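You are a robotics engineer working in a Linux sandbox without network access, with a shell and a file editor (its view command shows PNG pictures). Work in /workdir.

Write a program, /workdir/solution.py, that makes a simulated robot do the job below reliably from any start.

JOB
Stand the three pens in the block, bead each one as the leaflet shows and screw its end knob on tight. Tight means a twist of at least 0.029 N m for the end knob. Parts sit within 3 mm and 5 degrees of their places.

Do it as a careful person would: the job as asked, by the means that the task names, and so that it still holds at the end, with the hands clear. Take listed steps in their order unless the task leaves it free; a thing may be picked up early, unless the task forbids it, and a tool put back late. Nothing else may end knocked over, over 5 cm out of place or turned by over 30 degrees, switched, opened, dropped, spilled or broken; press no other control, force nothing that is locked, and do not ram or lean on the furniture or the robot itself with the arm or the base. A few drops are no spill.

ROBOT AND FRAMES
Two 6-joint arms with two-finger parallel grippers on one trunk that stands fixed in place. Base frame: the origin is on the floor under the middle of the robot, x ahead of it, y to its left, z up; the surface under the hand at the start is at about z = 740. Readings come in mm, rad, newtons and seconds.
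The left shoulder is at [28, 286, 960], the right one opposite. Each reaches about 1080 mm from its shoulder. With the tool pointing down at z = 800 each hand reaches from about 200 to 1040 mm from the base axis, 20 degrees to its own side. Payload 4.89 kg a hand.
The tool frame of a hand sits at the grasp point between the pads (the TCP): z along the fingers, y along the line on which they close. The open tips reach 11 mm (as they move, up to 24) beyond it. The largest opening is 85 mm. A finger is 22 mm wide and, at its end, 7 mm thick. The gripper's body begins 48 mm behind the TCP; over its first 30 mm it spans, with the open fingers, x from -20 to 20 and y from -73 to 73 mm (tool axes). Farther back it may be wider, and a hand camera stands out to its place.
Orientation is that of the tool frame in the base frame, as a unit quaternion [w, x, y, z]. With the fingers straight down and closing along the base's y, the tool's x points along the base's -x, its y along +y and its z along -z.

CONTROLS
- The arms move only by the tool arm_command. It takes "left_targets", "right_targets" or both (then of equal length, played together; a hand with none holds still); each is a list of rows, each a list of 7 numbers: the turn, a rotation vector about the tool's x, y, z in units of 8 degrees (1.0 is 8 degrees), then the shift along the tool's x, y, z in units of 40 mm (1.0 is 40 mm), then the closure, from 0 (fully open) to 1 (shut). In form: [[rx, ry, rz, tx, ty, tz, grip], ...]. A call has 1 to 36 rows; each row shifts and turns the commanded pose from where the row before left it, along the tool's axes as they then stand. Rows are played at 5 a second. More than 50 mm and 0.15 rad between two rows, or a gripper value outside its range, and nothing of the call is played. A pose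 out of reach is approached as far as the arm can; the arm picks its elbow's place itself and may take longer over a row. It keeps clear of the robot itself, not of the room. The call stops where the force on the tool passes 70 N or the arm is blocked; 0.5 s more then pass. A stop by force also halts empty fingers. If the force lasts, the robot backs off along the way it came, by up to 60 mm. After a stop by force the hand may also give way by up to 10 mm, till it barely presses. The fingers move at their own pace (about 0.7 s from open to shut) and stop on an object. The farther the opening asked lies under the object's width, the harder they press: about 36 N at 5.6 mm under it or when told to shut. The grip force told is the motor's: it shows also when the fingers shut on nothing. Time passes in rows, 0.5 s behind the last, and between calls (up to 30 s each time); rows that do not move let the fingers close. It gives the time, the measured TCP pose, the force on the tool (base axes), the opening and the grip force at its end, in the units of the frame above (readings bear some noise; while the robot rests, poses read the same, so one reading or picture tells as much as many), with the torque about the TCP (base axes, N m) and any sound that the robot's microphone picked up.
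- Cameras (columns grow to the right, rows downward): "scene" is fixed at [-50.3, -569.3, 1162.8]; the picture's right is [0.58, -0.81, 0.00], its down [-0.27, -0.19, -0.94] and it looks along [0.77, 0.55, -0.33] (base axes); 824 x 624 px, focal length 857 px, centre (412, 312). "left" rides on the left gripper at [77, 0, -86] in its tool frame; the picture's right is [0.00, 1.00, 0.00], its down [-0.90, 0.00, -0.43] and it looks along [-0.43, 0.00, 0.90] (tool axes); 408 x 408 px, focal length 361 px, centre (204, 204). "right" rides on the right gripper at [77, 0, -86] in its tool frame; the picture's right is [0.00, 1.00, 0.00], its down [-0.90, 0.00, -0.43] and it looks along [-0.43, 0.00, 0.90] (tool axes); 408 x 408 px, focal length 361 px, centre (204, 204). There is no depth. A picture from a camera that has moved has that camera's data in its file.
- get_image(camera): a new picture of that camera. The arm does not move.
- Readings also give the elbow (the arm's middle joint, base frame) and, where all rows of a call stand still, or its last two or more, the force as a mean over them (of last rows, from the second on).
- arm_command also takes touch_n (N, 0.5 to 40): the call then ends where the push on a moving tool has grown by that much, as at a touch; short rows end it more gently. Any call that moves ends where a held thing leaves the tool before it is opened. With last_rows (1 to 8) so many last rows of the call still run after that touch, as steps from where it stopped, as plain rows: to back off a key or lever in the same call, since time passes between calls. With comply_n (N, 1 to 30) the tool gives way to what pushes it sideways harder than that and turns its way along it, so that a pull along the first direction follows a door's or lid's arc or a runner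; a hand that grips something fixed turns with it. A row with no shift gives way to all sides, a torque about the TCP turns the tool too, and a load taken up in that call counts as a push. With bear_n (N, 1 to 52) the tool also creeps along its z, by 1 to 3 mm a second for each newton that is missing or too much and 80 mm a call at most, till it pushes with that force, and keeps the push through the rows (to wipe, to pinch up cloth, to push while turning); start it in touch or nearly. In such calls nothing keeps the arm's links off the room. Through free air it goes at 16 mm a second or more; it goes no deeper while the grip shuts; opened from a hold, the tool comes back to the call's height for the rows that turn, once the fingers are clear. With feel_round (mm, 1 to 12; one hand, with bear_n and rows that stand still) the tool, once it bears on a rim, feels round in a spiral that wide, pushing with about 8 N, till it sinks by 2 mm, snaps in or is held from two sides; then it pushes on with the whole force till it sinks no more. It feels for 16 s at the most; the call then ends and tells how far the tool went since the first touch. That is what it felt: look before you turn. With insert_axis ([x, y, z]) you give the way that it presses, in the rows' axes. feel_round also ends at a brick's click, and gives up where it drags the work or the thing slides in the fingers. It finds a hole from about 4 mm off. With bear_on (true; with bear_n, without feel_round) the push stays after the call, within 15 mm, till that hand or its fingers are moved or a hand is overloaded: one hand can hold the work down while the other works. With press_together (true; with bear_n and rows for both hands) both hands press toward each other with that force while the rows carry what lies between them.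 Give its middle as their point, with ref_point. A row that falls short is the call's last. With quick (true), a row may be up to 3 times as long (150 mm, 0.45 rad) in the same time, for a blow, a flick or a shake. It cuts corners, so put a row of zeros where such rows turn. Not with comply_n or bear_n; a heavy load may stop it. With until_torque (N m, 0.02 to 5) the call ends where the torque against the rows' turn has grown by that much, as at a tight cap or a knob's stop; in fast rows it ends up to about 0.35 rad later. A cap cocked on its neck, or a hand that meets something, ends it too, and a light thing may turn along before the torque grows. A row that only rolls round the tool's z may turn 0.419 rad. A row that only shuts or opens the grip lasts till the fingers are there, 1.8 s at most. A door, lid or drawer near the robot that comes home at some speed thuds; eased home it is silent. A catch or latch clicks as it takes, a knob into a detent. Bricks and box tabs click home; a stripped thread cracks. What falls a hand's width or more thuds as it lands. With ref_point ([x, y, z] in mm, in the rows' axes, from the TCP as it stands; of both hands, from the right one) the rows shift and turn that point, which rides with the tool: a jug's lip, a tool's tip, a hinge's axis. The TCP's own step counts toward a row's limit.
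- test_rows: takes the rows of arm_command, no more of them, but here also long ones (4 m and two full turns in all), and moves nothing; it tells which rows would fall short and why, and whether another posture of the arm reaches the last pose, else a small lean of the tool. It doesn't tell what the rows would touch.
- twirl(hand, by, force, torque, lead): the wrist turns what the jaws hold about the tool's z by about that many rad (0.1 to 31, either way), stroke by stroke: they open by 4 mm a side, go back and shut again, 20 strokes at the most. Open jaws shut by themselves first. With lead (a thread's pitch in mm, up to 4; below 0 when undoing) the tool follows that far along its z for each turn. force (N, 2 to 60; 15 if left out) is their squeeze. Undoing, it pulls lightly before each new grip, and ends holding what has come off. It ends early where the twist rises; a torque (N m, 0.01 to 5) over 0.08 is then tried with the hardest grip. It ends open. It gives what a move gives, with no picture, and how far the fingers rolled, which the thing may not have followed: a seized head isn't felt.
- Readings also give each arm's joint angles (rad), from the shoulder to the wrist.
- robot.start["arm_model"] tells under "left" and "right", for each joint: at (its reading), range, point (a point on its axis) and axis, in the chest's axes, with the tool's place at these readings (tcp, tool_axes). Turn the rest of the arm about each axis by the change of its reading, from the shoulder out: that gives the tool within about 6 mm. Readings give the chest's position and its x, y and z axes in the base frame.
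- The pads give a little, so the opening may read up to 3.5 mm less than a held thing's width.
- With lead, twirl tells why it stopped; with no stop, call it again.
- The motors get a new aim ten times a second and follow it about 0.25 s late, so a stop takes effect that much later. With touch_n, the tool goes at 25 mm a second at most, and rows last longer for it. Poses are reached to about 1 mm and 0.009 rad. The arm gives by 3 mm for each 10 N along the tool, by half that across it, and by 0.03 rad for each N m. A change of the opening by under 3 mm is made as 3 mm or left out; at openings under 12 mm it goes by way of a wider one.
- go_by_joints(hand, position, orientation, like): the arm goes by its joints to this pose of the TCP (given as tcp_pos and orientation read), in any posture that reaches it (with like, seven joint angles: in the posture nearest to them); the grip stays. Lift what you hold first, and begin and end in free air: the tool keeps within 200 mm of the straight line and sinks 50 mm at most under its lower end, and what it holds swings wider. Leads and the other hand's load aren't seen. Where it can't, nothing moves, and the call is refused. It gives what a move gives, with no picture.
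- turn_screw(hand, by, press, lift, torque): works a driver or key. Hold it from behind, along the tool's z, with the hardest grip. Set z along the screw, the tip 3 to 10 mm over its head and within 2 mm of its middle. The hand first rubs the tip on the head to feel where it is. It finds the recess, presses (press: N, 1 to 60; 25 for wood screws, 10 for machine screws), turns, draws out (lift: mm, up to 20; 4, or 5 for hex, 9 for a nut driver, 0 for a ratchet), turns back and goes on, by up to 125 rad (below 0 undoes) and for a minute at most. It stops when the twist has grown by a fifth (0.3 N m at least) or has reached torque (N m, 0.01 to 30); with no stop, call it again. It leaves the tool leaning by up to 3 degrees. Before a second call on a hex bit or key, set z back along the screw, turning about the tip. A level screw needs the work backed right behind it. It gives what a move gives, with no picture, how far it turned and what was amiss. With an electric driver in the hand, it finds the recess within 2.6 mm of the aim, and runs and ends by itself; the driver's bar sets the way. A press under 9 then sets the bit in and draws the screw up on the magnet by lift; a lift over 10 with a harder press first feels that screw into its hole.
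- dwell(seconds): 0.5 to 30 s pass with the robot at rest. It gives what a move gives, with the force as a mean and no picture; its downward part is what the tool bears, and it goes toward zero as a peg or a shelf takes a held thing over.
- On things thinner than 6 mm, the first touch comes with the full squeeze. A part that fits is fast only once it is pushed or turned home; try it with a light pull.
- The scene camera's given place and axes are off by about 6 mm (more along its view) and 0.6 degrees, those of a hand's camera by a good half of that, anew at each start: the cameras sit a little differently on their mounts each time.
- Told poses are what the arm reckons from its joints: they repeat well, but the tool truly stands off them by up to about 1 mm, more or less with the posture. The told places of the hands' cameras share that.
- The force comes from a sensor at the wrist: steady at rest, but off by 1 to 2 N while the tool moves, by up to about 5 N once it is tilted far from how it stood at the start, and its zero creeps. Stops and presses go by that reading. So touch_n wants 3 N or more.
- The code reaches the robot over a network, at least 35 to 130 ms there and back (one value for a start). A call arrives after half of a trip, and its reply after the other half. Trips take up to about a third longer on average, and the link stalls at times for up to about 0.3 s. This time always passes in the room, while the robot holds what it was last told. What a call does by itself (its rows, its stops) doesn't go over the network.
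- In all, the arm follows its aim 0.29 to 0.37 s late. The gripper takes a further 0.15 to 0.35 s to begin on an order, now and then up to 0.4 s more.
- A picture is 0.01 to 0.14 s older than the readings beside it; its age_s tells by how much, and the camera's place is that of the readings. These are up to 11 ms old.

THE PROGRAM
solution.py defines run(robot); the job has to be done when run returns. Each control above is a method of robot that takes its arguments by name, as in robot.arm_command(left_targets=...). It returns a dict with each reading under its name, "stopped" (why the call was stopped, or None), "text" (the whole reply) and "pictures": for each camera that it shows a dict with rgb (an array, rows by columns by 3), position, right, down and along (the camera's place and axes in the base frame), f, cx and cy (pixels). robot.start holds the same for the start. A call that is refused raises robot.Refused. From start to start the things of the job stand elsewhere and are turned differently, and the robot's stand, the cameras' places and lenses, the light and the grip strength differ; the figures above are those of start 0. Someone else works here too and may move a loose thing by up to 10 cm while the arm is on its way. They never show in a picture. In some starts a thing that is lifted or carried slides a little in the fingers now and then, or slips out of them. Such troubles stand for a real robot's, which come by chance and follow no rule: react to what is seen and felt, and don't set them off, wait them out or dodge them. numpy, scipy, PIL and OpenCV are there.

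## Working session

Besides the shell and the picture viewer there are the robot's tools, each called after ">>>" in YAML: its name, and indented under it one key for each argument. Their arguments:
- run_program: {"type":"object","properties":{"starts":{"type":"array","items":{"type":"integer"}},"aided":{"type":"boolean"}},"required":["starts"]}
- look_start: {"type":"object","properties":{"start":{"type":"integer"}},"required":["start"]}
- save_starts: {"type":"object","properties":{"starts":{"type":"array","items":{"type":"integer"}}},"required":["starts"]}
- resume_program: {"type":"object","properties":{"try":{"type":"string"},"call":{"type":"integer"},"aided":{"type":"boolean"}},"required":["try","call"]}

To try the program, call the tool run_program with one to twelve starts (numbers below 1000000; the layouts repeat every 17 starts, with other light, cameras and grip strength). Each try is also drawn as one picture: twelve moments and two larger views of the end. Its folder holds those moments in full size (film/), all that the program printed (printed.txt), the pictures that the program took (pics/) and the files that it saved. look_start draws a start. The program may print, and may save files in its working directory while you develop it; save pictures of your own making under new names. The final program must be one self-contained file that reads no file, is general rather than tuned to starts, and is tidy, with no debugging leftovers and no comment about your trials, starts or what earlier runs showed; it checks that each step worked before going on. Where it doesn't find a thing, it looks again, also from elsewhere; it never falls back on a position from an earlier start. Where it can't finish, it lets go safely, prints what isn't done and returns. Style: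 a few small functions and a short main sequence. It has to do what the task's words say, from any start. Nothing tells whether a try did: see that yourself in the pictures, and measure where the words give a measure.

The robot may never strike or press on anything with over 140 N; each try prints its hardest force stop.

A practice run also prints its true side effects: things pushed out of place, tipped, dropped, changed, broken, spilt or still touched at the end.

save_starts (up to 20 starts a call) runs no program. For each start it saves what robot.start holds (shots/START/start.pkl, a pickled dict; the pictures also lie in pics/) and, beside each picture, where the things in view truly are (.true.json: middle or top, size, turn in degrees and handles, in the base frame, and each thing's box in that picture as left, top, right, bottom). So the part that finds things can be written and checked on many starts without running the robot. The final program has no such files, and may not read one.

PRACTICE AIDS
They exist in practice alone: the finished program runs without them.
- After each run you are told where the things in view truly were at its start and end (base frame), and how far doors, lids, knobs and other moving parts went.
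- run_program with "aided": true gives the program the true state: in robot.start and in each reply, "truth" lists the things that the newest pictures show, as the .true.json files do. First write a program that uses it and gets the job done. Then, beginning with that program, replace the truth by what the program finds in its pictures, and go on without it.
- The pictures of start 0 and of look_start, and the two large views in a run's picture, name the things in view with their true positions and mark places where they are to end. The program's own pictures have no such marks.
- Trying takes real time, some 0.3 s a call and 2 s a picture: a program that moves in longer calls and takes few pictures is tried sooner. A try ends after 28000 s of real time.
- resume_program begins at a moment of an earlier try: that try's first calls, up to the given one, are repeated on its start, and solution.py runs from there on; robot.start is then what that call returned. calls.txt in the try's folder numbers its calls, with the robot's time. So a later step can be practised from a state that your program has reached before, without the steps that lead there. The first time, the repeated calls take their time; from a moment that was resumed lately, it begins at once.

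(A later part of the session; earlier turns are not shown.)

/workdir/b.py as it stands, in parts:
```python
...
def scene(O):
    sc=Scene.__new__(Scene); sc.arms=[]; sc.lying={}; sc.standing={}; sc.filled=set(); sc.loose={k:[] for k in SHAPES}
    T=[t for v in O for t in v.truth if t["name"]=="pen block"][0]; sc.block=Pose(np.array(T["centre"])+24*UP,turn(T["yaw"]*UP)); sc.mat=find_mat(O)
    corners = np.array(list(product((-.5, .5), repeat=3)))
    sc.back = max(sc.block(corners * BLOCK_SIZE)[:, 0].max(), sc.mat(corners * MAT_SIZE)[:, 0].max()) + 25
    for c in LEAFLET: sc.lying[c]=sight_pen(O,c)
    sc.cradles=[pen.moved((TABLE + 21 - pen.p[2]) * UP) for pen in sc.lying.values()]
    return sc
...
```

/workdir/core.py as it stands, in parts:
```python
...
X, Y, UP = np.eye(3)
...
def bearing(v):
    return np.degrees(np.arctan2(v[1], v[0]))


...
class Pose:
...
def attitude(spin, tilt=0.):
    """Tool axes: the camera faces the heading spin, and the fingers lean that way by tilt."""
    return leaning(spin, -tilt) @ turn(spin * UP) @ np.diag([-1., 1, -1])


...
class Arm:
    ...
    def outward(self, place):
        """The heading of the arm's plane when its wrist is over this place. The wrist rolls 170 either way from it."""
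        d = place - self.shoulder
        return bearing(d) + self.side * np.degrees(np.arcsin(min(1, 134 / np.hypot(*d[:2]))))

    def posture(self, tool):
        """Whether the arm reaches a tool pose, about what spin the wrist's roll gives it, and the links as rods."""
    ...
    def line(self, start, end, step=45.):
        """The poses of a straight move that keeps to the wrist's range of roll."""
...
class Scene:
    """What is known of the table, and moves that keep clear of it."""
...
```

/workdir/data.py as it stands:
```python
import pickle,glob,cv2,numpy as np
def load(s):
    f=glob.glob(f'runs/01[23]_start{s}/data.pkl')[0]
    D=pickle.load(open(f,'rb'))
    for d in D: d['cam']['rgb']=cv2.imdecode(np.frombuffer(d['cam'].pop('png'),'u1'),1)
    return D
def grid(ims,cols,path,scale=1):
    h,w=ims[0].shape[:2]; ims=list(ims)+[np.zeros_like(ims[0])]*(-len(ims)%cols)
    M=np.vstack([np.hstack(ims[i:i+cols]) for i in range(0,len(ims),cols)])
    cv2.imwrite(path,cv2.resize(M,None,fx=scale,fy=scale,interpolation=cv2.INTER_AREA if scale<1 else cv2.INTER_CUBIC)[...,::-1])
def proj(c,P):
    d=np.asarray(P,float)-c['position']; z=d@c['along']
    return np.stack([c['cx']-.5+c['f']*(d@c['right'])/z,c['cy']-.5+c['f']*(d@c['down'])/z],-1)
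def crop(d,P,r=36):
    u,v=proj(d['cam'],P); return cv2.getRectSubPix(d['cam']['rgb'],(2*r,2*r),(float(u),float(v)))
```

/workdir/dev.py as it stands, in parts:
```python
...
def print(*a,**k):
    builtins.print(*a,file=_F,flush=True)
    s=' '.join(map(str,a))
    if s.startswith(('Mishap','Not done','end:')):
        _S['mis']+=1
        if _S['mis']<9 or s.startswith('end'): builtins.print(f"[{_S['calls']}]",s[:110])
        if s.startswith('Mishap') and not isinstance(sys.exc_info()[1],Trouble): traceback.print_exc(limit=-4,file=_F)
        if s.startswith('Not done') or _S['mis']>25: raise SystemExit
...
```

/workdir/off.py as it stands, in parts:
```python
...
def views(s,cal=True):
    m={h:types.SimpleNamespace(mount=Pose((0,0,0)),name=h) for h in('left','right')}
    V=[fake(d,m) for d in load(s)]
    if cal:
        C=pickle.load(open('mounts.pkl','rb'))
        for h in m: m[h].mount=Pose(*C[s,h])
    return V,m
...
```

```bash
cd /workdir && cat src/e_job.py
```

```text
# ---------------------------------------------------------------- getting one's bearings

def overview(scene, round_):
    """Pictures of the whole table from high up; each round takes them from other places."""
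    views, swing = [], (0, 1, -1)[round_ % 3]
    for arm, columns in zip(scene.arms, ((290, 50), (-300, -90))):
        scene.call(arm).release(WIDE)
        for y, (x, tilt) in zip(np.repeat(columns, 2), ((520, -20), (750, -5), (750, -5), (520, -20))):
            axes = attitude(30 * swing, tilt)
            scene.travel(arm, Pose((x, y + 50 * swing, TABLE + 5) - axes @ (EYE + 400 * SIGHT), axes))
            views.append(arm.snap())
    return views


def study_block(scene, arm, earlier):
    """Look at the empty block from all round, to learn the camera's mount and just where the holes are."""
    views = []
    outward = scene.call(arm).outward(scene.block.p)
    first = outward - 150 + (bearing(scene.block.y) - outward + 150) % 45
    for k, spin in enumerate(np.arange(first, outward + 150, 45)):
        if found := scene.viewpoint(arm, scene.block.p, spin, 215, tilt=(12, -12)[k % 2]):
            scene.travel(arm, found[1])
            views.append(arm.snap())
    own = views + [view for view in earlier if view.arm is arm]
    return calibrate(arm, own, calibrate(arm, own, scene.block)), views


def follow_block(scene, arm, views, rough):
    """Keep track of the block, which slides easily."""
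    scene.block = measure_block(views, rough.moved(arm.offset)).moved(-arm.offset)


def survey(scene, round_):
    """Find the block, the mat, the pens that still lie and the loose parts."""
    views = overview(scene, round_)
    scene.mat = find_mat(views)
    if scene.filled:
        rough = trace_block(views, scene.block)
        arm = scene.call(nearest_arm(scene, rough.p + 100 * UP, scene.arms[1]))
        follow_block(scene, arm, scene.look_around(arm, rough.p, 260), rough)
    else:
        scene.block = find_block(views)
        mat_corners = scene.mat(BLOCK_SHAPE.points / BLOCK_SIZE * MAT_SIZE)
        scene.back = np.vstack([scene.block(BLOCK_SHAPE.points), mat_corners])[:, 0].max() + 25
        (right, some), (left, more) = (study_block(scene, arm, views) for arm in scene.arms[::-1])
        scene.block, scene.arms[0].offset = heart_side(views + some + more, right), left.p - right.p
        scene.mat = find_mat(views)
    scene.lying = {colour: sight_pen(views, colour) for colour in LEAFLET if colour not in scene.standing}
    scene.cradles = scene.cradles or [pen.moved((TABLE + 21 - pen.p[2]) * UP) for pen in scene.lying.values()]
    scene.notice(views)


# ---------------------------------------------------------------- taking and putting down

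def open_width(kind):
    return SHAPES[kind].width + 12 if kind in SHAPES else 28.


def take(scene, arm, kind, pose, tool):
    """Close the fingers on the part or pen at this pose with the given grasp."""
    scene.travel(arm, tool.moved(30 * UP))
    arm.grip(open_width(kind))
    view = arm.snap()
    if kind in SHAPES:
        there, width = part_shows([view], kind, pose), SHAPES[kind].width
    else:
        there, width = barrel_shows(view, pose, kind.split()[0]), BARREL_SHAPE.width
    if not there:
        raise Trouble(f"the {kind} has moved")
    if arm.feel(tool, 4) and arm.pose.p[2] > tool.p[2] + 2.5:
        raise Trouble(f"the fingers touched something on the way to the {kind}")
    arm.grip(0)
    if not width - 2.5 < arm.gap < width + 4:
        arm.release(open_width(kind))
        raise Trouble(f"the fingers did not close on the {kind}")
    held = arm.pose.inverse() @ pose
    arm.load = Load(kind, Pose(held.p * (1, 0, 1) if kind in SHAPES else held.p, held.axes), pose)


def check_grip(arm, view):
    """Make sure that a bead or knob still sits in the fingers as it was taken."""
    kind, held, _ = arm.load
    if abs(slippage(view, SHAPES[kind], view.tool @ held)) > 2:
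        raise Trouble(f"the {kind} part has slid in the fingers")


def righting_tilt(kind, held):
    """The hand's tilt that brings a part held like this nearest to upright, and how far it then still leans."""
    tilts = np.arange(-58, 37, 2.)
    upward = -np.sin(np.radians(tilts)) * held.z[0] - np.cos(np.radians(tilts)) * held.z[2]
    upward = upward if kind == KNOB else abs(upward)
    return tilts[upward.argmax()], np.degrees(np.arccos(min(1, upward.max())))


def resting_place(scene, arm, taker):
    """A tool pose that rests the held part on the mat within the taker's reach, as upright as the hand can turn it."""
    kind, held, _ = arm.load
    spots = scene.mat(grid(*(np.linspace(-1, 1, 11) * (size / 2 - 28) for size in MAT_SIZE[:2]), 8).reshape(-1, 3))
    spots = [spot for spot in spots[np.argsort(-scene.room(spots))]
             if scene.can_visit(taker, Pose(spot + 25 * unit(spot - taker.shoulder), attitude(0)))][:30]
    for share, spot, spin in product((1, .8, .5, 0), spots, (0, 45, -45, 90, -90, 135, -135)):
        axes = attitude(arm.outward(spot) + spin, share * righting_tilt(kind, held)[0])
        tool = Pose(spot - axes @ held.p, axes)
        if scene.can_visit(arm, tool) and scene.clearance(tool, open_width(kind))[0] > 2:
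            return tool.moved(-min(1, scene.clearance(tool, arm.gap)[1]) * UP)
    raise Trouble(f"there is no free spot for the {kind} part")


def set_down(scene, arm, taker):
    """Put a held part on the mat, or a held pen back where it lay."""
    kind, held, origin = arm.load
    tool = resting_place(scene, arm, taker) if kind in SHAPES else origin @ held.inverse()
    scene.travel(arm, tool.moved(25 * UP))
    arm.go(tool.moved(10 * UP))
    arm.feel(tool.moved(-6 * UP), 1.2)
    arm.lift(1)
    arm.release(open_width(kind))
    arm.lift(30)
    if kind in SHAPES:
        scene.remember(kind, tool(held.p))


def withdraw(scene):
    """Put down what is held, let go and park both hands, the one that came from above first."""
    for arm in sorted(scene.arms, key=lambda arm: slant(-arm.aim.z)):
        if arm.load and arm.gap > 6:
            arm.go(scene.overhead(arm, arm.aim))
            set_down(scene, scene.call(arm), arm)
        arm.release(max(arm.opening, min(WIDE, arm.gap + 14)))
        if slant(-arm.aim.z) > 45 and arm.reaches(back := arm.aim.moved(-70 * arm.aim.z)):
            arm.go(back)
        scene.park(arm)


# ---------------------------------------------------------------- pens

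PEN_GRASP = 54.                                  # from the tip


def pen_placement(scene, arm, colour, held):
    """The best tool pose in which a pen held like this stands in its hole, or None."""
    options = []
    for short, spin in product((4, 10, 16), range(0, 360, 15)):
        tool = Pose(scene.seat(colour, arm) + short * UP, turn(spin * UP)) @ held.inverse()
        if scene.can_visit(arm, tool) and min(scene.clearance(tool, open_width("pen"))) > 2:
            options.append((short + abs(arm.posture(tool).spin - arm.outward(tool.p)) / 20, tool))
    return min(options, key=lambda option: option[0], default=(0, None))[1]


def pen_grasp(scene, arm, colour, pen):
    """A grasp of the lying pen, slanted toward its tip, from which the hand can also stand it up, or None."""
    for tilt, flip in product((30, 20, 40), (0, 180)):
        axes = turn((slant(pen.z) - 90) * pen.y) @ attitude(bearing(pen.z), -tilt) @ turn(flip * UP)
        tool = Pose(pen(PEN_GRASP * UP) - 17 * axes[:, 2], axes)
        shortfall = max(0, 1 - scene.clearance(tool, open_width("pen"))[1])
        tool = tool.moved(shortfall * UP)
        if (shortfall < 8.5 and scene.can_visit(arm, tool) and scene.clearance(tool, open_width("pen"), pen.p)[0] > 0
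                and pen_placement(scene, arm, colour, tool.inverse() @ pen)):
            return tool


def fetch_pen(scene, colour):
    """Lift a lying pen with a hand that can stand it up; returns that arm."""
    scene.filled.discard(colour)
    for arm in sorted(scene.arms, key=lambda arm: np.linalg.norm(scene.lying[colour].p - arm.shoulder)):
        middle = scene.lying[colour](np.mean(BARREL) * UP)
        scene.call(arm).release(WIDE)
        pen = scene.lying[colour] = measure_pen(scene.look_around(arm, middle, 220), colour, middle[2])
        if tool := pen_grasp(scene, arm, colour, pen):
            take(scene, arm, f"{colour} pen", pen, tool)
            del scene.lying[colour]
            arm.lift(30)
            return arm
    raise Trouble(f"neither hand can take the {colour} pen")


def stand_pen(scene, colour):
    arm = fetch_pen(scene, colour)
    tool, hole = pen_placement(scene, arm, colour, arm.load.pose), scene.seat(colour, arm) + DEPTH * UP
    if not tool:
        raise Trouble(f"the {colour} pen can't be stood up from this grasp")
    scene.travel(arm, tool.moved((DEPTH + 12) * UP))
    view = arm.snap()
    if not barrel_shows(view, arm.pose @ arm.load.pose, colour):
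        raise Trouble(f"the {colour} pen has slid in the fingers")
    if (pixel := hole_pixel(view, hole)) is None or np.linalg.norm(pixel - view.project(hole)) > 7:
        raise Trouble(f"the hole for the {colour} pen is not where it was")
    if arm.feel(tool, 3, force=8) and (arm.pose @ arm.load.pose).p[2] > BLOCK_TOP - BARREL[0] - 8:
        raise Trouble(f"the {colour} pen does not go into its hole")
    scene.filled.add(colour)
    arm.release(18)
    arm.grip(open_width("pen"))
    arm.go(scene.overhead(arm, arm.aim))


def look_at_pen(scene, arm, colour):
    """Pictures of a standing pen's top from three sides."""
    views = scene.look_around(scene.call(arm), scene.seat(colour, arm) + PEN_LENGTH * UP, 146)
    follow_block(scene, arm, views, scene.block)
    return views


def check_pen(scene, colour):
    if colour not in scene.filled:
        raise Trouble(f"the {colour} pen is not in the block")
    arm = min(scene.arms, key=lambda arm: np.linalg.norm(arm.aim.p - scene.seat(colour)))
    arm = nearest_arm(scene, scene.seat(colour) + PEN_LENGTH * UP, arm)
    measure_rod(look_at_pen(scene, arm, colour), scene.seat(colour, arm), COLLAR)
    scene.standing[colour] = []


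# ---------------------------------------------------------------- beads and knobs

NUDGES = np.array([0 * X, X, -X, Y, -Y, 0 * X, 2 * X, -2 * X])


def nearest_arm(scene, place, wanted):
    """The wanted arm if it can work at this place, else the other."""
    reach = Pose(place + 15 * unit(place - wanted.shoulder), attitude(wanted.outward(place)))
    return wanted if scene.can_visit(wanted, reach) else scene.other(wanted)


def worker_for(scene, colour):
    return nearest_arm(scene, scene.seat(colour) + PEN_LENGTH * UP, scene.arms[1])


def part_grasp(scene, arm, kind, part, tilts):
    """The best grasp of a loose part from above with one of these tilts of the hand, or None."""
    shape, options = SHAPES[kind], []
    upright = slant(part.z) < 25
    depth = TIP + 1.5 - (part.p[2] - part(shape.points)[:, 2].min())
    for tilt, spin, offset in product(tilts, np.arange(0, 360, 15), (0, 3, -3, 6, -6)):
        axes = attitude(bearing(part.x if upright else part.z) + spin, tilt)
        tool = Pose(part.p - axes @ (offset, 0, depth), axes)
        if not scene.can_visit(arm, tool):
            continue
        room, height = scene.clearance(tool, open_width(kind), but=part.p)
        tool = tool.moved(max(0, 1.2 - height) * UP)
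        if room < 0 or tool.local(part.p)[2] > TIP - 2.8:
            continue
        cost = max(0, 8 - room) + max(0, 1.2 - height) + abs(arm.posture(tool).spin - arm.outward(tool.p) - 100) / 200
        if upright:
            cost += 1.5 * abs(offset) + 4 * (shape is HEXAGON and spin % 60 != 30)
        else:
            righting, leaning_still = righting_tilt(kind, tool.inverse() @ part)
            cost += leaning_still + 2 * abs(offset - 6 * np.sign(righting))
        options.append((cost, tool))
    return min(options, key=lambda option: option[0], default=(0, None))[1]


def locate(scene, kind, wanted):
    """Find a loose part of this kind at close range; returns the arm that saw it and its pose."""
    for _ in range(4):
        if not scene.loose[kind]:
            break
        place = scene.loose[kind][0][1]
        arm = scene.call(nearest_arm(scene, place, wanted))
        arm.release(WIDE)
        views = scene.look_around(arm, place, 170)
        scene.notice(views)
        near = [p for _, p in scene.loose[kind] if np.linalg.norm(p - place) < 25]
        if near:
            try:
                part = measure_part(views, kind, near[0])
                scene.remember(kind, part.p)
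                return arm, part
            except Trouble:
                scene.forget(kind, near[0])
    raise Trouble(f"no loose {kind} part is found")


def fetch_part(scene, worker, kind):
    """Get an upright part into the worker's hand, first standing it up or handing it over where that is needed."""
    for round_ in range(7):
        looker, part = locate(scene, kind, worker)
        for tilts, arm in product(((0,), (20, -20)), (looker, scene.other(looker))):
            if tool := part_grasp(scene, arm, kind, part, tilts):
                break
        else:
            raise Trouble(f"there is no room to take the {kind} part")
        take(scene, scene.call(arm), kind, part, tool)
        scene.forget(kind, part.p)
        arm.lift(30)
        if arm is worker and slant(-arm.load.pose.z) < 6 + round_ and abs(arm.load.pose.p[0]) < 2:
            return
        set_down(scene, arm, worker)
    raise Trouble(f"the {kind} part will not stand upright")


def peck(arm, pen, mouth, depth):
    """Lower a point of the held part along the rod till it touches. Tells how far below the rod's top it came."""
    axes = attitude(arm.outward(pen.p) + 140)
    top = Pose(pen(PEN_LENGTH * UP) - axes @ mouth, axes)
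    above = top.moved(8 * UP)
    arm.go(arm.aim.moved(max(0, above.p[2] - arm.aim.p[2]) * UP), above, top.moved(5 * UP))
    arm.feel(top.moved(-depth * pen.z), 1.5)
    return top.p[2] - arm.pose.p[2]


def thread_part(scene, colour, kind):
    """Lower a bead or knob over the pen's rod, and let go of it there."""
    arm = worker_for(scene, colour)
    fetch_part(scene, arm, kind)
    mouth = arm.load.pose.p + SHAPES[kind].height / 2 * UP
    for _ in range(2):
        views = look_at_pen(scene, arm, colour)
        check_grip(arm, views[-1])
        pen = measure_rod(views, scene.seat(colour, arm), stack_height(scene.standing[colour]))
        depth, enough, nudges = 16, 7, 1.3 * NUDGES[:5]
        if kind == KNOB:                         # it goes on only a little deeper than where its rim meets the rod
            depth, enough, nudges = 8, max(-2, peck(arm, pen, mouth + 2.6 * Y, 4)) + 2, .6 * NUDGES
        for nudge in nudges:
            if peck(arm, pen, mouth + nudge, depth) > enough:
                arm.release(open_width(kind))
                return arm.go(scene.overhead(arm, arm.aim))
        arm.lift(12)
    raise Trouble(f"the {kind} part does not go onto the {colour} pen")


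def part_on_pen(scene, arm, colour, kind):
    """Where this part is seen on top of the pen's other beads."""
    below = [part for part in scene.standing[colour] if part != kind]
    place = scene.seat(colour, arm) + (stack_height(below) + SHAPES[kind].height / 2) * UP
    part = measure_part(look_at_pen(scene, arm, colour), kind, place)
    if (abs(part.p - place) > (6, 6, 4)).any():
        raise Trouble(f"the {kind} part does not sit on the {colour} pen")
    return part


def check_part(scene, colour, kind):
    part_on_pen(scene, worker_for(scene, colour), colour, kind)
    scene.standing[colour].append(kind)


# ---------------------------------------------------------------- screwing

def barrel_hold(scene, colour):
    """The arm that turns this pen's knob, and the roomiest pose in which the other holds the barrel."""
    options = []
    for worker in scene.arms:
        helper, top = scene.other(worker), scene.seat(colour) + (PEN_LENGTH + 20) * UP
        poses = [Pose(top, attitude(worker.outward(top) + spin)) for spin in range(-140, 141, 40)]
        if not all(scene.can_visit(worker, pose) for pose in poses):
            continue
        postures = [worker.posture(pose) for pose in poses + worker.line(worker.home, poses[-1].moved(50 * UP))]
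        for side, skew in product((90, -90), (0, 8, -8, 16, -16)):
            axes = attitude(bearing(scene.block.x) + side + skew, 56)
            tool = Pose(scene.seat(colour, helper) + 59 * UP - 17 * axes[:, 2], axes)
            if scene.can_visit(helper, tool) and scene.can_visit(helper, tool.moved(-70 * tool.z)):
                apart = min(arms_apart(helper.posture(tool), posture) for posture in postures)
                if apart > 0:
                    options.append((min(apart, 25) - abs(skew) / 3 + 5 * (worker is worker_for(scene, colour)), worker, tool))
    if not options:
        raise Trouble(f"no hand can hold the {colour} pen while the other turns")
    return max(options, key=lambda option: option[0])[1:]


def turn_tight(arm):
    """Turn the held knob stroke by stroke until it bears well over the twist asked. Ends with open fingers."""
    first = arm.posture(arm.pose).spin

    def turned():
        return first - arm.posture(arm.pose).spin
    for _ in range(20):
        free = arm.twist
        resisted = arm.roll(260, until_torque=1.7 * TIGHT)
        last = min(turned() + 45, 285)
        while resisted and turned() < last and arm.twist - free < 2.8 * TIGHT:
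            arm.roll(6)
        strained = arm.twist
        arm.release(22)
        if resisted and strained - arm.twist > 2 * TIGHT:
            return
        arm.roll(-turned())
        arm.grip(0)
        if arm.gap < 9:
            raise Trouble("the knob is no longer in the fingers")
    raise Trouble("the knob does not come tight")


def screw_knob(scene, colour):
    worker, hold = barrel_hold(scene, colour)
    knob = part_on_pen(scene, worker, colour, KNOB)
    helper = scene.call(scene.other(worker))
    helper.grip(30)
    scene.travel(helper, hold.moved(-70 * hold.z))
    if helper.feel(hold, 5, force=6):
        raise Trouble(f"the fingers touched something on the way to the {colour} pen")
    tool = Pose(knob.p + 19.5 * UP, attitude(worker.outward(knob.p) + 140))
    take(scene, worker, KNOB, knob, tool)
    worker.load = None
    worker.go(worker.aim.moved((scene.seat(colour, worker) - knob.p) * (1, 1, 0)))
    helper.grip(0)
    if abs(helper.gap - BARREL_SHAPE.width) > 2.5:
        raise Trouble(f"the fingers did not close on the {colour} pen")
    turn_tight(worker)
    scene.tight.add(colour)
    withdraw(scene)


def check_knob(scene, colour):
    if colour not in scene.tight:
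        raise Trouble(f"the {colour} pen's knob is not tight")
    part_on_pen(scene, worker_for(scene, colour), colour, KNOB)


# ---------------------------------------------------------------- the job

def achieve(scene, step, check, *what):
    """Do a step and check it. After a mishap, clear the hands, look at everything anew and try again."""
    for round_ in range(10):
        try:
            if round_:
                withdraw(scene)
                with suppress(Trouble):
                    check(scene, *what)
                    return True
            if round_ or not scene.cradles:
                survey(scene, round_)
            step(scene, *what)
            check(scene, *what)
            return True
        except Exception as mishap:
            print(f"Mishap: {mishap}")
    return False


def steps():
    """The job in the leaflet's order, as (words, step, check, pen colour, ...)."""
    for colour in LEAFLET:
        yield f"stand the {colour} pen in the block", stand_pen, check_pen, colour
    for layer, (colour, beads) in product(range(3), LEAFLET.items()):
        yield f"thread the {beads[layer]} bead on the {colour} pen", thread_part, check_part, colour, beads[layer]
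    for colour in LEAFLET:
        yield f"put a knob on the {colour} pen", thread_part, check_part, colour, KNOB
        yield f"screw the {colour} pen's knob tight", screw_knob, check_knob, colour


def run(robot):
    scene, given_up = Scene(robot), set()
    for words, step, check, colour, *part in steps():
        if colour in given_up or not achieve(scene, step, check, colour, *part):
            given_up.add(colour)
            print(f"Not done: {words}.")
    with suppress(Trouble):
        withdraw(scene)
```

```bash
cd /workdir && cat p.py mk.py dev.py rl.py st.py pk.py; ls; ls runs | tail -30; cat b.py off.py | head -80
```

```text
import re,sys
def sub(f,a,b,n=1):
    f='/workdir/'+f; s=open(f).read()
    assert s.count(a)>=1,('missing',a)
    assert n==0 or s.count(a)==n,('count',s.count(a),a)
    open(f,'w').write(s.replace(a,b))
def fn(f,name,new):
    """replace a top-level function or a method"""
    f='/workdir/'+f; s=open(f).read()
    m=re.search(r'^( *)def '+name+r'\(.*?(?=\n+(?:\1(?:def |@|class |# ---)|[^\s\n])|\Z)',s,re.S|re.M)
    assert m,name
    open(f,'w').write(s[:m.start()]+new.strip('\n')+('\n' if m.end()==len(s) else '')+s[m.end():])
import glob,sys
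s=''.join(open(f).read() for f in sorted(glob.glob('/workdir/src/[a-y]_*.py')))
open('/workdir/core.py','w').write(s)
if len(sys.argv)>1:
    open('/workdir/solution.py','w').write(s+''.join('\n\n'+open(f).read() for f in sys.argv[1:] if f!='final'))
# ---- development hooks
import pickle, functools, traceback, time, builtins, sys
_S=dict(n=0,truth={},log=[],clock=0,scene=None,calls=0,mis=0)
_F=open('log.txt','w')
def print(*a,**k):
    builtins.print(*a,file=_F,flush=True)
    s=' '.join(map(str,a))
    if s.startswith(('Mishap','Not done','end:')):
        _S['mis']+=1
        if _S['mis']<9 or s.startswith('end'): builtins.print(f"[{_S['calls']}]",s[:110])
        if s.startswith('Mishap') and not isinstance(sys.exc_info()[1],Trouble): traceback.print_exc(limit=-4,file=_F)
        if s.startswith('Not done') or _S['mis']>25: raise SystemExit
def _fmt(x):
    if isinstance(x,Pose): return f"P({np.round(x.p,1).tolist()} sl{slant(x.z):.1f} b{bearing(x.z):.0f})"
    if isinstance(x,Arm): return x.name[0].upper()
    if isinstance(x,np.ndarray): return str(np.round(x,1).tolist()) if x.size<7 else '[..]'
    if isinstance(x,(tuple,list)): return '('+','.join(_fmt(y) for y in x[:4] if not isinstance(y,View))+')'
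    if isinstance(x,(float,np.floating)): return f'{x:.3f}'
    if isinstance(x,(Scene,View)): return ''
    return str(x)
def _truth(p):
    T=_S['truth'].get('last')
    if not T: return ''
    t=min(T,key=lambda t:np.linalg.norm(np.array(t['centre'])-p))
    return f" true {t['name']} d{np.round(p-t['centre'],1).tolist()} T{t['tilt']}"
def _wrap(name,before=False):
    f=globals()[name]
    @functools.wraps(f)
    def g(*a,**k):
        if before: print(f"[{_S['calls']} t{_S['clock']:.0f} pic{_S['n']}] {name}",' '.join(map(_fmt,a)))
        _S['qs']=[]
        try: r=f(*a,**k)
        except Trouble as e:
            if not before: print(f"  [{_S['calls']} pic{_S['n']}] !{name}: {e} q{max(_S['qs'][1:] or [0]):.2f}")
            raise
        if not before:
            x=_truth(r.p) if name=='measure_part' else _truth(r(67.5*UP)) if name in('measure_pen','measure_rod') else ''
            if name=='measure_rod': x=' top '+_fmt(r(135*UP))+x
            if name=='presence': x=' '+a[1]+str(len(a[0]))
            if name=='check_grip': x=' '+_fmt(a[0].load.pose)
            q=f" q{max(_S['qs'][name=='measure_part':]):.2f}" if _S['qs'] else ''
            print(f"  [pic{_S['n']}] {name} {_fmt(r)}{q}{x}")
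        return r
    if name=='part_shows':
        def g(*a):
            r=f(*a); print(f"  [pic{_S['n']}] shows {a[1]} {len(a[0])} {r} q{_S['qs'][-1]:.2f}"); return r
    globals()[name]=g
_hp=hole_pixel
def hole_pixel(view,place):
    r=_hp(view,place)
    if view.arm.load: print('  hole residual',None if r is None else np.round(r-view.project(place),1))
    return r
_fo=fit_outline
def fit_outline(*a,**k):
    r=_fo(*a,**k); _S.setdefault('qs',[]).append(r[1]); return r
for _n in('stand_pen','thread_part','screw_knob','set_down','survey','take','turn_tight','withdraw'): _wrap(_n,True)
for _n in('measure_part','measure_pen','measure_rod','find_block','find_mat','heart_side','measure_block','trace_block','barrel_shows','sight_pen','part_shows','peck','slippage','check_grip','barrel_hold'): _wrap(_n)
class _Robot:
    def __init__(s,r): s.r=r; s.start=r.start; s.Refused=r.Refused; s.last=r.start
    def get_image(s,camera):
        r=s.r.get_image(camera=camera); _S['calls']+=1; _S['n']+=1
        if 'truth' in r: _S['truth']['last']=r['truth']
        c=dict(r['pictures'][camera]); c['png']=cv2.imencode('.png',c.pop('rgb'))[1].tobytes()
        arm=[a for a in _S['scene'].arms if a.name==camera][0]
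        _S['log'].append(dict(cam=c,hand=camera,tag=_S['n'],truth=r.get('truth'),mount=(arm.mount.p,arm.mount.axes),load=arm.load and (arm.load.kind,arm.load.pose.p,arm.load.pose.axes),
            read={k:v for k,v in s.last.items() if k not in('pictures','truth','text')}))
        if arm.load and r.get('truth'):
            q=arm.pose@arm.load.pose; ispen=arm.load.kind not in SHAPES; m=q(67.5*UP) if ispen else q.p
            t=min(r['truth'],key=lambda t:np.linalg.norm(np.array(t['centre'])-m)); d=(t['centre']-m)@arm.pose.axes
            if np.linalg.norm(d)>2.8 or abs((t['tilt']-slant(q.z)+90)%180-90)>5.5: print(f"  [pic{_S['n']}] HELD {t['name']} off{np.round(d,1).tolist()} T{t['tilt']} exp{slant(q.z):.0f} gap{arm.gap}")
        return r
    def _call(s,name,**k):
        r=getattr(s.r,name)(**k); _S['calls']+=1; _S['clock']=r['clock']; s.last=r
        h='left' if 'left_targets' in k else 'right'
        extra=[l.replace('stopped in row ','').replace(' hand): the','')[:60] for l in r['text'].split('\n') if l and not l.startswith(('left','right','clock','chest','stops so far'))]
        if extra or _S.get('loud'):
            print(f"    <{_S['calls']}> {h[0]} {r[h+'_tcp_pos']} F{r[h+'_ft_force']} Tz{r[h+'_ft_torque'][2]} g{r[h+'_finger_gap']} j{r[h+'_joint angles'][6]}",*extra)
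        return r
    def arm_command(s,**k): return s._call('arm_command',**k)
_init=Scene.__init__
def _si(s,robot): _init(s,robot); _S['scene']=s
Scene.__init__=_si
_tg=turn_tight
def turn_tight(*a,**k):
    _S['loud']=1
    try: return _tg(*a,**k)
    finally: _S['loud']=0
_go=Arm.go
def _g(s,*stops):
    a0=s.aim
    try: return _go(s,*stops)
    except Trouble as e:
        print('   GO',s.name,'from',_fmt(a0),'to',_fmt(stops[-1]),'at',_fmt(s.pose),'rot',np.round(rotation_vector(s.pose.axes@stops[-1].axes.T),1),'J',s.robot.last[s.name+'_joint angles']); raise
Arm.go=_g
_run=run
def run(robot):
    t=time.process_time()
    try: _run(_Robot(robot))
    except BaseException: traceback.print_exc(limit=-2,file=_F)
    pickle.dump(_S['log'],open('data.pkl','wb'))
    print('end: clock',_S['clock'],'calls',_S['calls'],'pics',_S['n'],'cpu %.0f'%(time.process_time()-t),'tight',len(_S['scene'].tight))
import pickle,cv2,numpy as np,glob
from core import *
class FA: pass
def load(run,s="*"):
    d=glob.glob(f'/workdir/runs/{run:03d}_start{s}')[0]
    out={}
    for e in pickle.load(open(d+'/data.pkl','rb')):
        out[e['tag']]=e
    return out
def view(e):
    c=dict(e['cam']); c['rgb']=cv2.imdecode(np.frombuffer(c['png'],np.uint8),1)
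    a=FA(); h=e['hand']; a.name=h; r=e['read']
    w,*xyz=r[h+'_orientation']; a.pose=Pose(r[h+'_tcp_pos'],Rotation.from_quat([*xyz,w]).as_matrix()); a.gap=r[h+'_finger_gap']
    a.mount=Pose(*e['mount']); a.load=e['load'] and Load(e['load'][0],Pose(*e['load'][1:]),None)
    v=View(c,a); v.rgb=c['rgb']; v.truth=e['truth']; v.tag=e['tag']; return v
def sheet(ims,cols,path):
    h,w=ims[0].shape[:2]; rows=(len(ims)+cols-1)//cols
    S=np.zeros((rows*h,cols*w,3),np.uint8)
    for k,im in enumerate(ims): S[k//cols*h:k//cols*h+h,k%cols*w:k%cols*w+w]=im
    cv2.imwrite(path,S[...,::-1])
def crop(v,c,r,z,pts=()):
    c=np.array(c,float); M=np.array([[z,0,z*(r-c[0])],[0,z,z*(r-c[1])]])
    im=cv2.warpAffine(v.rgb,M,(int(2*r*z),)*2,flags=cv2.INTER_CUBIC)
    for p in pts: cv2.circle(im,tuple(np.round(z*(p-c+r)).astype(int)),1,(255,0,0),-1)
    cv2.putText(im,str(v.tag),(3,14),0,.5,(255,255,0),1)
    return im
import re,glob,sys,numpy as np
for f in sorted(glob.glob(f'/workdir/runs/{int(sys.argv[1]):03d}_start*/log.txt'),key=lambda f:int(re.search(r'start(\d+)',f)[1])):
    T=open(f).read(); print('==',re.search(r'start(\d+)',f)[1], 'minq', {k:min(map(float,re.findall(p,T)),default=None) for k,p in dict(white=r'shows white \d True q([\d.]+)',other=r'shows (?!white)\w+ \d True q([\d.]+)',rod=r'measure_rod P.*? q([\d.]+)',block=r'measure_block P.*? q([\d.]+)',pen=r'measure_pen P.*? q([\d.]+)').items()})
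    print('  slip',[float(x) for x in re.findall(r'slippage (\S+)',T) if abs(float(x))>.9],'False',re.findall(r'shows (\w+ \d) False (q[\d.]+)',T))
    out=[]
    for seg in re.split(r'\] thread_part ',T)[1:]:
        kind=seg.split()[1]; p=[round(float(x),1) for x in re.findall(r'peck (\S+)',seg)]
        if kind=='brass' or len(p)>1 or (p and p[0]<12): out.append(f'{kind}{p}')
    print('  pecks',*out)
    out=[]
    for seg in re.split(r'\] turn_tight ',T)[1:]:
        seg=seg.split('withdraw')[0]; rows=re.findall(r'Tz(\S+) g(\S+) j(\S+)(.*)',seg)
        tot=sum(abs(float(b[2])-float(a[2])) for a,b in zip(rows,rows[1:]) if float(b[1])<15 and float(a[1])<15)+4.54
        out.append(f"{tot/6.283:.1f}t stops{sum('torque' in r[3] for r in rows)} "+','.join(r[0] for r in rows[-4:]))
    print('  tight',*out,sep=' | ')
    for l in T.split('\n'):
        if re.search('thud|crack|sound|click|heard',l): print('  ',l[:160])
import re,glob,sys,numpy as np
from core import *
rows=[]
for f in [f for r in sys.argv[1:] for f in sorted(glob.glob(f'/workdir/runs/{int(r):03d}_start*/log.txt'))]:
    for seg in re.split(r'\] thread_part ',open(f).read())[1:]:
        if seg.split()[1]!='brass': continue
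        last=None
        for l in seg.split('\n'):
            if m:=re.search(r'slippage (\S+)',l): sl=float(m[1])
            if m:=re.search(r'check_grip None P\((\[.*?\])',l): held=np.array(eval(m[1]))
            if m:=re.search(r' top (\[.*?\])',l): top=np.array(eval(m[1]))
            if m:=re.search(r'<\d+> (.) (\[.*?\])',l): last=(m[1],np.array(eval(m[2])))
            if (m:=re.search(r'peck (\S+)',l)) and last:
                a=Arm.__new__(Arm); a.side=1 if last[0]=='l' else -1; a.shoulder=np.array([60,420*a.side,960.])
                ax=attitude(a.outward(top)+140); d=(last[1]+ax@held-top)@ax
                rows.append((d[0],d[1],sl,held[0],float(m[1])>2,a.side)); last=None
R=np.array(rows); S=R[R[:,4]>0]
print(len(R),len(S)); print(np.round(S[:,[0,1,2,3,5]],1).tolist())
print('x',S[:,0].mean().round(2),S[:,0].std().round(2),'y',S[:,1].mean().round(2),S[:,1].std().round(2),'x+slip',(S[:,0]+S[:,2]).mean().round(2),(S[:,0]+S[:,2]).std().round(2),'x-held',(S[:,0]-S[:,3]).std().round(2))
a.py
b.py
c.py
cal.pkl
cal.py
core.py
data.py
dev.py
e.py
g.py
kin.py
lib0.py
m.py
mk.py
mont.py
mounts.pkl
mv.py
off.py
p.py
pics
pk.py
rl.py
runs
shots
solution.py
src
st.py
start0
t1.py
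t2.py
t3.py
t4.py
tr.py
v
x1.py
013_start16
013_start9
014_start0
015_start0
016_start0
017_start0
017_start1
017_start2
017_start3
017_start4
017_start5
018_start1
018_start2
018_start3
018_start4
018_start5
018_start7
019_start1
019_start2
019_start3
019_start4
020_start0
021_start1
021_start10
021_start11
021_start4
021_start5
021_start6
021_start7
021_start8
import off,rl,sys
from core import *
def sets():
    for s in range(17):
        V,m=off.views(s); yield s,[v for v in V if v.tag=='over'],V
    for s in range(6):
        D=rl.load(17,s); last={h:[e for e in D.values() if e['hand']==h][-1]['mount'] for h in('left','right')}
        for e in D.values(): e['mount']=last[e['hand']]
        V=[rl.view(D[t]) for t in range(1,9)]; yield f'r{s}',V,V
def scene(O):
    sc=Scene.__new__(Scene); sc.arms=[]; sc.lying={}; sc.standing={}; sc.filled=set(); sc.loose={k:[] for k in SHAPES}
    T=[t for v in O for t in v.truth if t["name"]=="pen block"][0]; sc.block=Pose(np.array(T["centre"])+24*UP,turn(T["yaw"]*UP)); sc.mat=find_mat(O)
    corners = np.array(list(product((-.5, .5), repeat=3)))
    sc.back = max(sc.block(corners * BLOCK_SIZE)[:, 0].max(), sc.mat(corners * MAT_SIZE)[:, 0].max()) + 25
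    for c in LEAFLET: sc.lying[c]=sight_pen(O,c)
    sc.cradles=[pen.moved((TABLE + 21 - pen.p[2]) * UP) for pen in sc.lying.values()]
    return sc
if __name__=='__main__':
  for s,O,V in sets():
    sc=scene(O); sc.notice(O)
    T=[np.array(t['centre']) for v in O for t in v.truth if t['name']=='small bead']
    out=[]
    for k in('white','black'):
        out.append(' '.join(f"{a:.3f}{'*' if any(np.hypot(*(p-q)[:2])<6 for q in T) else ' '}" for a,p in sc.loose[k][:3]).ljust(22))
    B=[t for v in V for t in v.truth if t['name']=='bead board']
    print(s,*out,B and ((sc.mat.p-B[0]['centre'])[:2],round((bearing(sc.mat.x)-B[0]['yaw']+45)%90-45,1)))
from core import *
from data import load,grid
import pickle,types
def fake(d,mounts):
    h=d['hand']; r=d['read']; q=r[h+'_orientation']
    a=types.SimpleNamespace(pose=Pose(r[h+'_tcp_pos'],Rotation.from_quat([*q[1:],q[0]]).as_matrix()),gap=r[h+'_finger_gap'],mount=Pose((0,0,0)),name=h)
    v=View(d['cam'],a); v.arm=mounts[h]; v.rgb=d['cam']['rgb']; v.tag=d['tag']; v.truth=d['truth']; v.hand=h
    return v
def views(s,cal=True):
    m={h:types.SimpleNamespace(mount=Pose((0,0,0)),name=h) for h in('left','right')}
    V=[fake(d,m) for d in load(s)]
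    if cal:
        C=pickle.load(open('mounts.pkl','rb'))
        for h in m: m[h].mount=Pose(*C[s,h])
    return V,m
def draw(v,pose,shape,r=32,k=4,extra=()):
    c=v.project(pose(shape.points.mean(0)))
    im=cv2.resize(cv2.getRectSubPix(v.rgb,(2*r,2*r),tuple(map(float,c))),None,fx=k,fy=k,interpolation=cv2.INTER_CUBIC)
    _,px,n=outline(v,pose,shape)
    for p in list(px)+[v.project(e) for e in extra]: cv2.circle(im,tuple(np.round((p-c+r)*k-.5).astype(int)),1,(255,0,0),-1)
    return im
```

```bash
cd /workdir && tail -60 runs/021_start5/log.txt; cat runs/021_start5/printed.txt | tail -30
```

```text
  [pic276] find_mat P([658.0, -162.0, 748.0] sl0.0 b0)
  [pic276] trace_block P([760.4, 93.1, 787.0] sl0.0 b0)
  [pic279] measure_block P([760.4, 93.1, 787.0] sl0.0 b0) q0.43
[898 t2048 pic279] screw_knob  pink
  [pic279] barrel_hold (L,P([787.6, 150.6, 815.5] sl124.0 b-38))
  [pic282] measure_block P([760.6, 91.9, 785.6] sl0.0 b0) q0.41
  [pic282] shows brass 3 True q0.61
  [pic282] measure_part P([797.3, 139.5, 883.5] sl0.5 b-139) q0.65 true end knob d[0.3, -0.5, -0.5] T1
[909 t2085 pic282] take  L brass P([797.3, 139.5, 883.5] sl0.5 b-139) P([797.3, 139.5, 903.0] sl180.0 b0)
   GO left from P([329.9, 539.9, 1059.7] sl179.9 b90) to P([797.3, 139.5, 933.0] sl180.0 b0) at P([559.3, 343.5, 998.1] sl179.9 b32) rot [  0.1  -0.1 -65.6] J [-0.115, 0.052, 0.0, 1.897, 1.951, 1.571, 0.988]
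Mishap: the left arm falls short
[912 t2090 pic282] withdraw 
[918 t2104 pic282] survey  7
  [pic290] find_mat P([658.0, -162.0, 748.0] sl0.0 b0)
  [pic290] trace_block P([760.4, 93.1, 787.0] sl0.0 b0)
  [pic293] measure_block P([760.4, 93.1, 787.0] sl0.0 b0) q0.42
[943 t2149 pic293] screw_knob  pink
  [pic293] barrel_hold (L,P([787.6, 150.6, 815.5] sl124.0 b-38))
  [pic296] measure_block P([760.6, 91.9, 785.6] sl0.0 b0) q0.43
  [pic296] shows brass 3 True q0.62
  [pic296] measure_part P([797.2, 139.7, 883.7] sl0.6 b-114) q0.65 true end knob d[0.2, -0.3, -0.3] T1
[956 t2190 pic296] take  L brass P([797.2, 139.7, 883.7] sl0.6 b-114) P([797.2, 139.7, 903.2] sl180.0 b0)
   GO left from P([329.8, 540.1, 1060.0] sl179.9 b-27) to P([797.2, 139.7, 933.2] sl180.0 b0) at P([559.5, 344.1, 997.6] sl179.9 b32) rot [  0.1  -0.1 -65.9] J [-0.117, 0.054, 0.0, 1.895, 1.951, 1.573, 0.983]
Mishap: the left arm falls short
[959 t2194 pic296] withdraw 
[965 t2208 pic296] survey  8
  [pic304] find_mat P([658.0, -162.0, 748.0] sl0.0 b0)
  [pic304] trace_block P([748.0, 78.0, 787.0] sl0.0 b0)
  [pic307] measure_block P([760.2, 93.2, 787.0] sl0.0 b0) q0.49
[990 t2252 pic307] screw_knob  pink
  [pic307] barrel_hold (L,P([787.4, 150.6, 815.5] sl124.0 b-38))
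  [pic310] measure_block P([760.5, 91.9, 785.6] sl0.0 b0) q0.42
  [pic310] shows brass 3 True q0.61
  [pic310] measure_part P([797.3, 139.8, 883.6] sl0.2 b-135) q0.65 true end knob d[0.3, -0.2, -0.4] T1
[1004 t2294 pic310] take  L brass P([797.3, 139.8, 883.6] sl0.2 b-135) P([797.3, 139.8, 903.1] sl180.0 b0)
   GO left from P([330.1, 540.1, 1060.0] sl180.0 b90) to P([797.3, 139.8, 933.1] sl180.0 b0) at P([559.1, 343.8, 998.4] sl179.6 b-130) rot [ -0.4   0.  -66. ] J [-0.119, 0.054, 0.0, 1.892, 1.941, 1.567, 0.979]
Mishap: the left arm falls short
[1007 t2298 pic310] withdraw 
[1013 t2312 pic310] survey  9
  [pic318] find_mat P([658.0, -162.0, 748.0] sl0.0 b0)
  [pic318] trace_block P([760.2, 93.2, 787.0] sl0.0 b0)
  [pic321] measure_block P([760.2, 93.2, 787.0] sl0.0 b0) q0.41
[1038 t2357 pic321] screw_knob  pink
  [pic321] barrel_hold (L,P([787.4, 150.6, 815.5] sl124.0 b-38))
  [pic324] measure_block P([760.5, 91.9, 785.6] sl0.0 b0) q0.42
  [pic324] shows brass 3 True q0.58
  [pic324] measure_part P([797.3, 139.6, 883.9] sl0.3 b179) q0.62 true end knob d[0.3, -0.4, -0.1] T1
[1052 t2399 pic324] take  L brass P([797.3, 139.6, 883.9] sl0.3 b179) P([797.3, 139.6, 903.4] sl180.0 b0)
   GO left from P([330.0, 539.9, 1060.2] sl179.9 b-0) to P([797.3, 139.6, 933.4] sl180.0 b0) at P([558.2, 342.6, 997.3] sl179.5 b-163) rot [ -0.4   0.3 -66. ] J [-0.117, 0.054, 0.0, 1.894, 1.941, 1.569, 0.983]
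Mishap: the left arm falls short
Not done: screw the pink pen's knob tight.
Traceback (most recent call last):
  File "solution.py", line 1296, in run
    print(f"Not done: {words}.")
    ~~~~~^^^^^^^^^^^^^^^^^^^^^^^
  File "solution.py", line 1312, in print
    if s.startswith('Not done') or _S['mis']>25: raise SystemExit
                                                 ^^^^^^^^^^^^^^^^
SystemExit
end: clock 2404.3 calls 1055 pics 324 cpu 94 tight 0
[184] Mishap: the yellow has moved
[358] Mishap: the teal part has slid in the fingers
[630] Mishap: the left arm falls short
[677] Mishap: the left arm falls short
[724] Mishap: the left arm falls short
[774] Mishap: the left arm falls short
[822] Mishap: the left arm falls short
[868] Mishap: the left arm falls short
[1055] end: clock 2404.3 calls 1055 pics 324 cpu 94 tight 0
```

```bash
cd /workdir && cat > t5.py <<'E'
import off,pickle
from core import *
B={}
for s in range(17):
    V,m=off.views(s); O=[v for v in V if v.tag=='over']
    T=[t for v in O for t in v.truth if t["name"]=="pen block"][0]
    import b
    sc=b.scene(O)
    B[s]=(sc.block.p,sc.block.axes,sc.mat.p,sc.mat.axes,sc.back,[(q.p,q.axes) for q in sc.cradles])
    print(s,sc.block.p,T['yaw'],sc.mat.p,round(sc.back),np.round(sc.cradles[1].p))
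pickle.dump(B,open('layouts.pkl','wb'))
E
python t5.py; grep -h barrel_hold runs/019_start[23]/log.txt runs/021_start*/log.txt | uniq
```

```text
0 [653. -18. 787.] 166.0 [ 554. -222.  748.] 779 [601. 221. 761.]
1 [786.   7. 787.] 8.0 [ 724. -266.  748.] 910 [676. 177. 761.]
2 [553.  67. 787.] 40.0 [ 536. -216.  748.] 702 [512. 217. 761.]
3 [833. 110. 787.] 96.0 [ 702. -166.  748.] 903 [689. 285. 761.]
4 [669.  79. 787.] -82.0 [ 654. -170.  748.] 814 [631. 236. 761.]
5 [760.  93. 787.] -128.0 [ 658. -162.  748.] 871 [684. 230. 761.]
6 [623.   9. 787.] -58.0 [ 582. -270.  748.] 742 [518. 179. 761.]
7 [758.  63. 787.] 150.0 [ 670. -218.  748.] 883 [649. 216. 761.]
8 [614. -48. 787.] -15.0 [ 582. -320.  748.] 742 [555. 134. 761.]
9 [664. -29. 787.] 180.0 [ 606. -312.  748.] 784 [632. 111. 761.]
10 [608. -77. 787.] 37.0 [ 530. -308.  748.] 730 [501. 130. 761.]
11 [729. -69. 787.] 35.0 [ 682. -314.  748.] 852 [593. 101. 761.]
12 [683.  15. 787.] -31.0 [ 642. -212.  748.] 808 [635. 180. 761.]
13 [589.  71. 787.] -162.0 [ 526. -216.  748.] 715 [508. 225. 761.]
14 [665. 167. 787.] 179.0 [ 566. -110.  748.] 786 [593. 286. 761.]
15 [688.  89. 787.] -113.0 [ 634. -158.  748.] 797 [643. 252. 761.]
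16 [753. -57. 787.] -155.0 [ 724. -266.  748.] 887 [732. 160. 761.]
  [pic274] barrel_hold (L,P([514.7, 14.6, 815.9] sl124.0 b130))
  [pic297] barrel_hold (R,P([544.2, 77.1, 814.9] sl124.0 b-50))
  [pic314] barrel_hold (R,P([591.5, 117.2, 814.9] sl124.0 b-50))
  [pic181] barrel_hold (L,P([825.2, 47.3, 816.4] sl124.0 b6))
  [pic196] barrel_hold (L,P([825.2, 47.3, 816.4] sl124.0 b6))
  [pic213] barrel_hold (L,P([818.6, 108.9, 816.4] sl124.0 b6))
  [pic230] barrel_hold (L,P([812.0, 170.6, 816.4] sl124.0 b6))
  [pic244] barrel_hold (R,P([723.2, 13.5, 814.6] sl124.0 b-82))
  [pic261] barrel_hold (R,P([784.6, 22.5, 814.6] sl124.0 b-82))
  [pic278] barrel_hold (L,P([848.5, 3.0, 815.8] sl124.0 b98))
  [pic148] barrel_hold (R,P([550.6, -103.9, 815.0] sl124.0 b-53))
  [pic165] barrel_hold (R,P([600.1, -66.5, 815.0] sl124.0 b-53))
  [pic182] barrel_hold (R,P([649.6, -29.2, 815.0] sl124.0 b-53))
  [pic148] barrel_hold (R,P([670.8, -95.3, 814.1] sl124.0 b-54))
  [pic165] barrel_hold (R,P([721.0, -59.0, 814.1] sl124.0 b-54))
  [pic190] barrel_hold (R,P([771.3, -22.7, 814.1] sl124.0 b-54))
  [pic156] barrel_hold (R,P([645.0, 136.7, 815.1] sl124.0 b9))
  [pic173] barrel_hold (R,P([654.2, 75.4, 815.1] sl124.0 b9))
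  [pic190] barrel_hold (R,P([663.4, 14.1, 815.1] sl124.0 b9))
  [pic195] barrel_hold (L,P([787.0, 150.8, 816.2] sl124.0 b-38))
  [pic209] barrel_hold (L,P([787.0, 150.8, 816.2] sl124.0 b-38))
  [pic223] barrel_hold (L,P([787.6, 150.6, 815.5] sl124.0 b-38))
  [pic237] barrel_hold (L,P([787.6, 150.6, 815.5] sl124.0 b-38))
  [pic251] barrel_hold (L,P([787.6, 150.6, 815.5] sl124.0 b-38))
  [pic265] barrel_hold (L,P([787.6, 150.6, 815.5] sl124.0 b-38))
  [pic279] barrel_hold (L,P([787.6, 150.6, 815.5] sl124.0 b-38))
  [pic293] barrel_hold (L,P([787.6, 150.6, 815.5] sl124.0 b-38))
  [pic307] barrel_hold (L,P([787.4, 150.6, 815.5] sl124.0 b-38))
  [pic321] barrel_hold (L,P([787.4, 150.6, 815.5] sl124.0 b-38))
  [pic217] barrel_hold (R,P([578.5, 56.2, 815.0] sl124.0 b32))
  [pic234] barrel_hold (R,P([611.7, 3.8, 815.0] sl124.0 b32))
  [pic251] barrel_hold (R,P([644.9, -48.6, 815.0] sl124.0 b32))
  [pic164] barrel_hold (R,P([815.6, 43.0, 813.5] sl124.0 b-112))
  [pic184] barrel_hold (R,P([763.9, 73.5, 813.5] sl124.0 b-120))
  [pic205] barrel_hold (R,P([710.4, 104.8, 813.5] sl124.0 b-120))
  [pic157] barrel_hold (R,P([557.3, -18.6, 814.5] sl124.0 b-105))
  [pic174] barrel_hold (R,P([617.3, -34.3, 814.5] sl124.0 b-105))
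  [pic191] barrel_hold (R,P([677.3, -50.0, 814.5] sl124.0 b-105))
```

```bash
cd /workdir && cat > t6.py <<'E'
from core import *
import pickle,re,glob
class R: start={f'{h}_{k}':v for h in('left','right') for k,v in dict(orientation=[0,0,1,0],tcp_pos=[500,0,1000],finger_gap=85,ft_torque=[0,0,0]).items()}
sc=Scene(R); L,Rr=sc.arms
def post(a,t,r1=55,r2=25):
    p=a.posture(t); return p._replace(links=p.links+[(t(-100*UP),t(-60*UP),r1),(t(-50*UP),t(10*UP),r2)])
def which(first,second):
    a, b = (np.array([(*p, radius) for start, end, radius in posture.links for p in np.linspace(start, end, 12)]) for posture in (first, second))
    D=(np.linalg.norm(a[:, None, :3] - b[:, :3], axis=2) - a[:, None, 3] - b[:, 3]).reshape(len(first.links),12,-1,12).min((1,3))
    return np.round(D).astype(int)
hold=Pose((787.6,150.6,815.5),attitude(142,56)); print(hold.z,bearing(hold.z))
hold=Pose((787.6,150.6,815.5),attitude(-38,56)); print(hold.z,bearing(hold.z))
tool=Pose((797.3,139.5,933),attitude(L.outward(np.array([797.3,139.5,0]))+140))
path=L.line(L.home,tool,5); q=min(path,key=lambda q:np.linalg.norm(q.p-(559.3,343.5,998.1)))
print(which(post(L,q),post(Rr,hold)))
for sp in range(-140,141,70):
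    q=Pose((797.3,139.5,903),attitude(L.outward(np.array([797.3,139.5,0]))+sp)); D=which(post(L,q),post(Rr,hold)); print(sp,D.min(),np.unravel_index(D.argmin(),D.shape),D[:6,:6].min())
E
python t6.py
```

```text
[-0.65329052  0.5104065  -0.5591929 ] 142.00000000000003
[ 0.65329052 -0.5104065  -0.5591929 ] -38.0
[[357 491 537 532 560 718 689 765]
 [428 414 322 295 282 456 427 506]
 [340 322 254 243 232 396 367 444]
 [330 303 244 209 199 352 323 399]
 [369 213 131  91  78 248 219 298]
 [310 189 112 100  88 255 226 305]
 [353 176  85  42  28 204 175 254]
 [383 180  74  31  18 192 165 244]]
-140 -2 (np.int64(7), np.int64(6)) 84
-70 -2 (np.int64(7), np.int64(6)) 73
0 -2 (np.int64(7), np.int64(6)) 43
70 -2 (np.int64(7), np.int64(6)) 70
140 -2 (np.int64(7), np.int64(6)) 84
```

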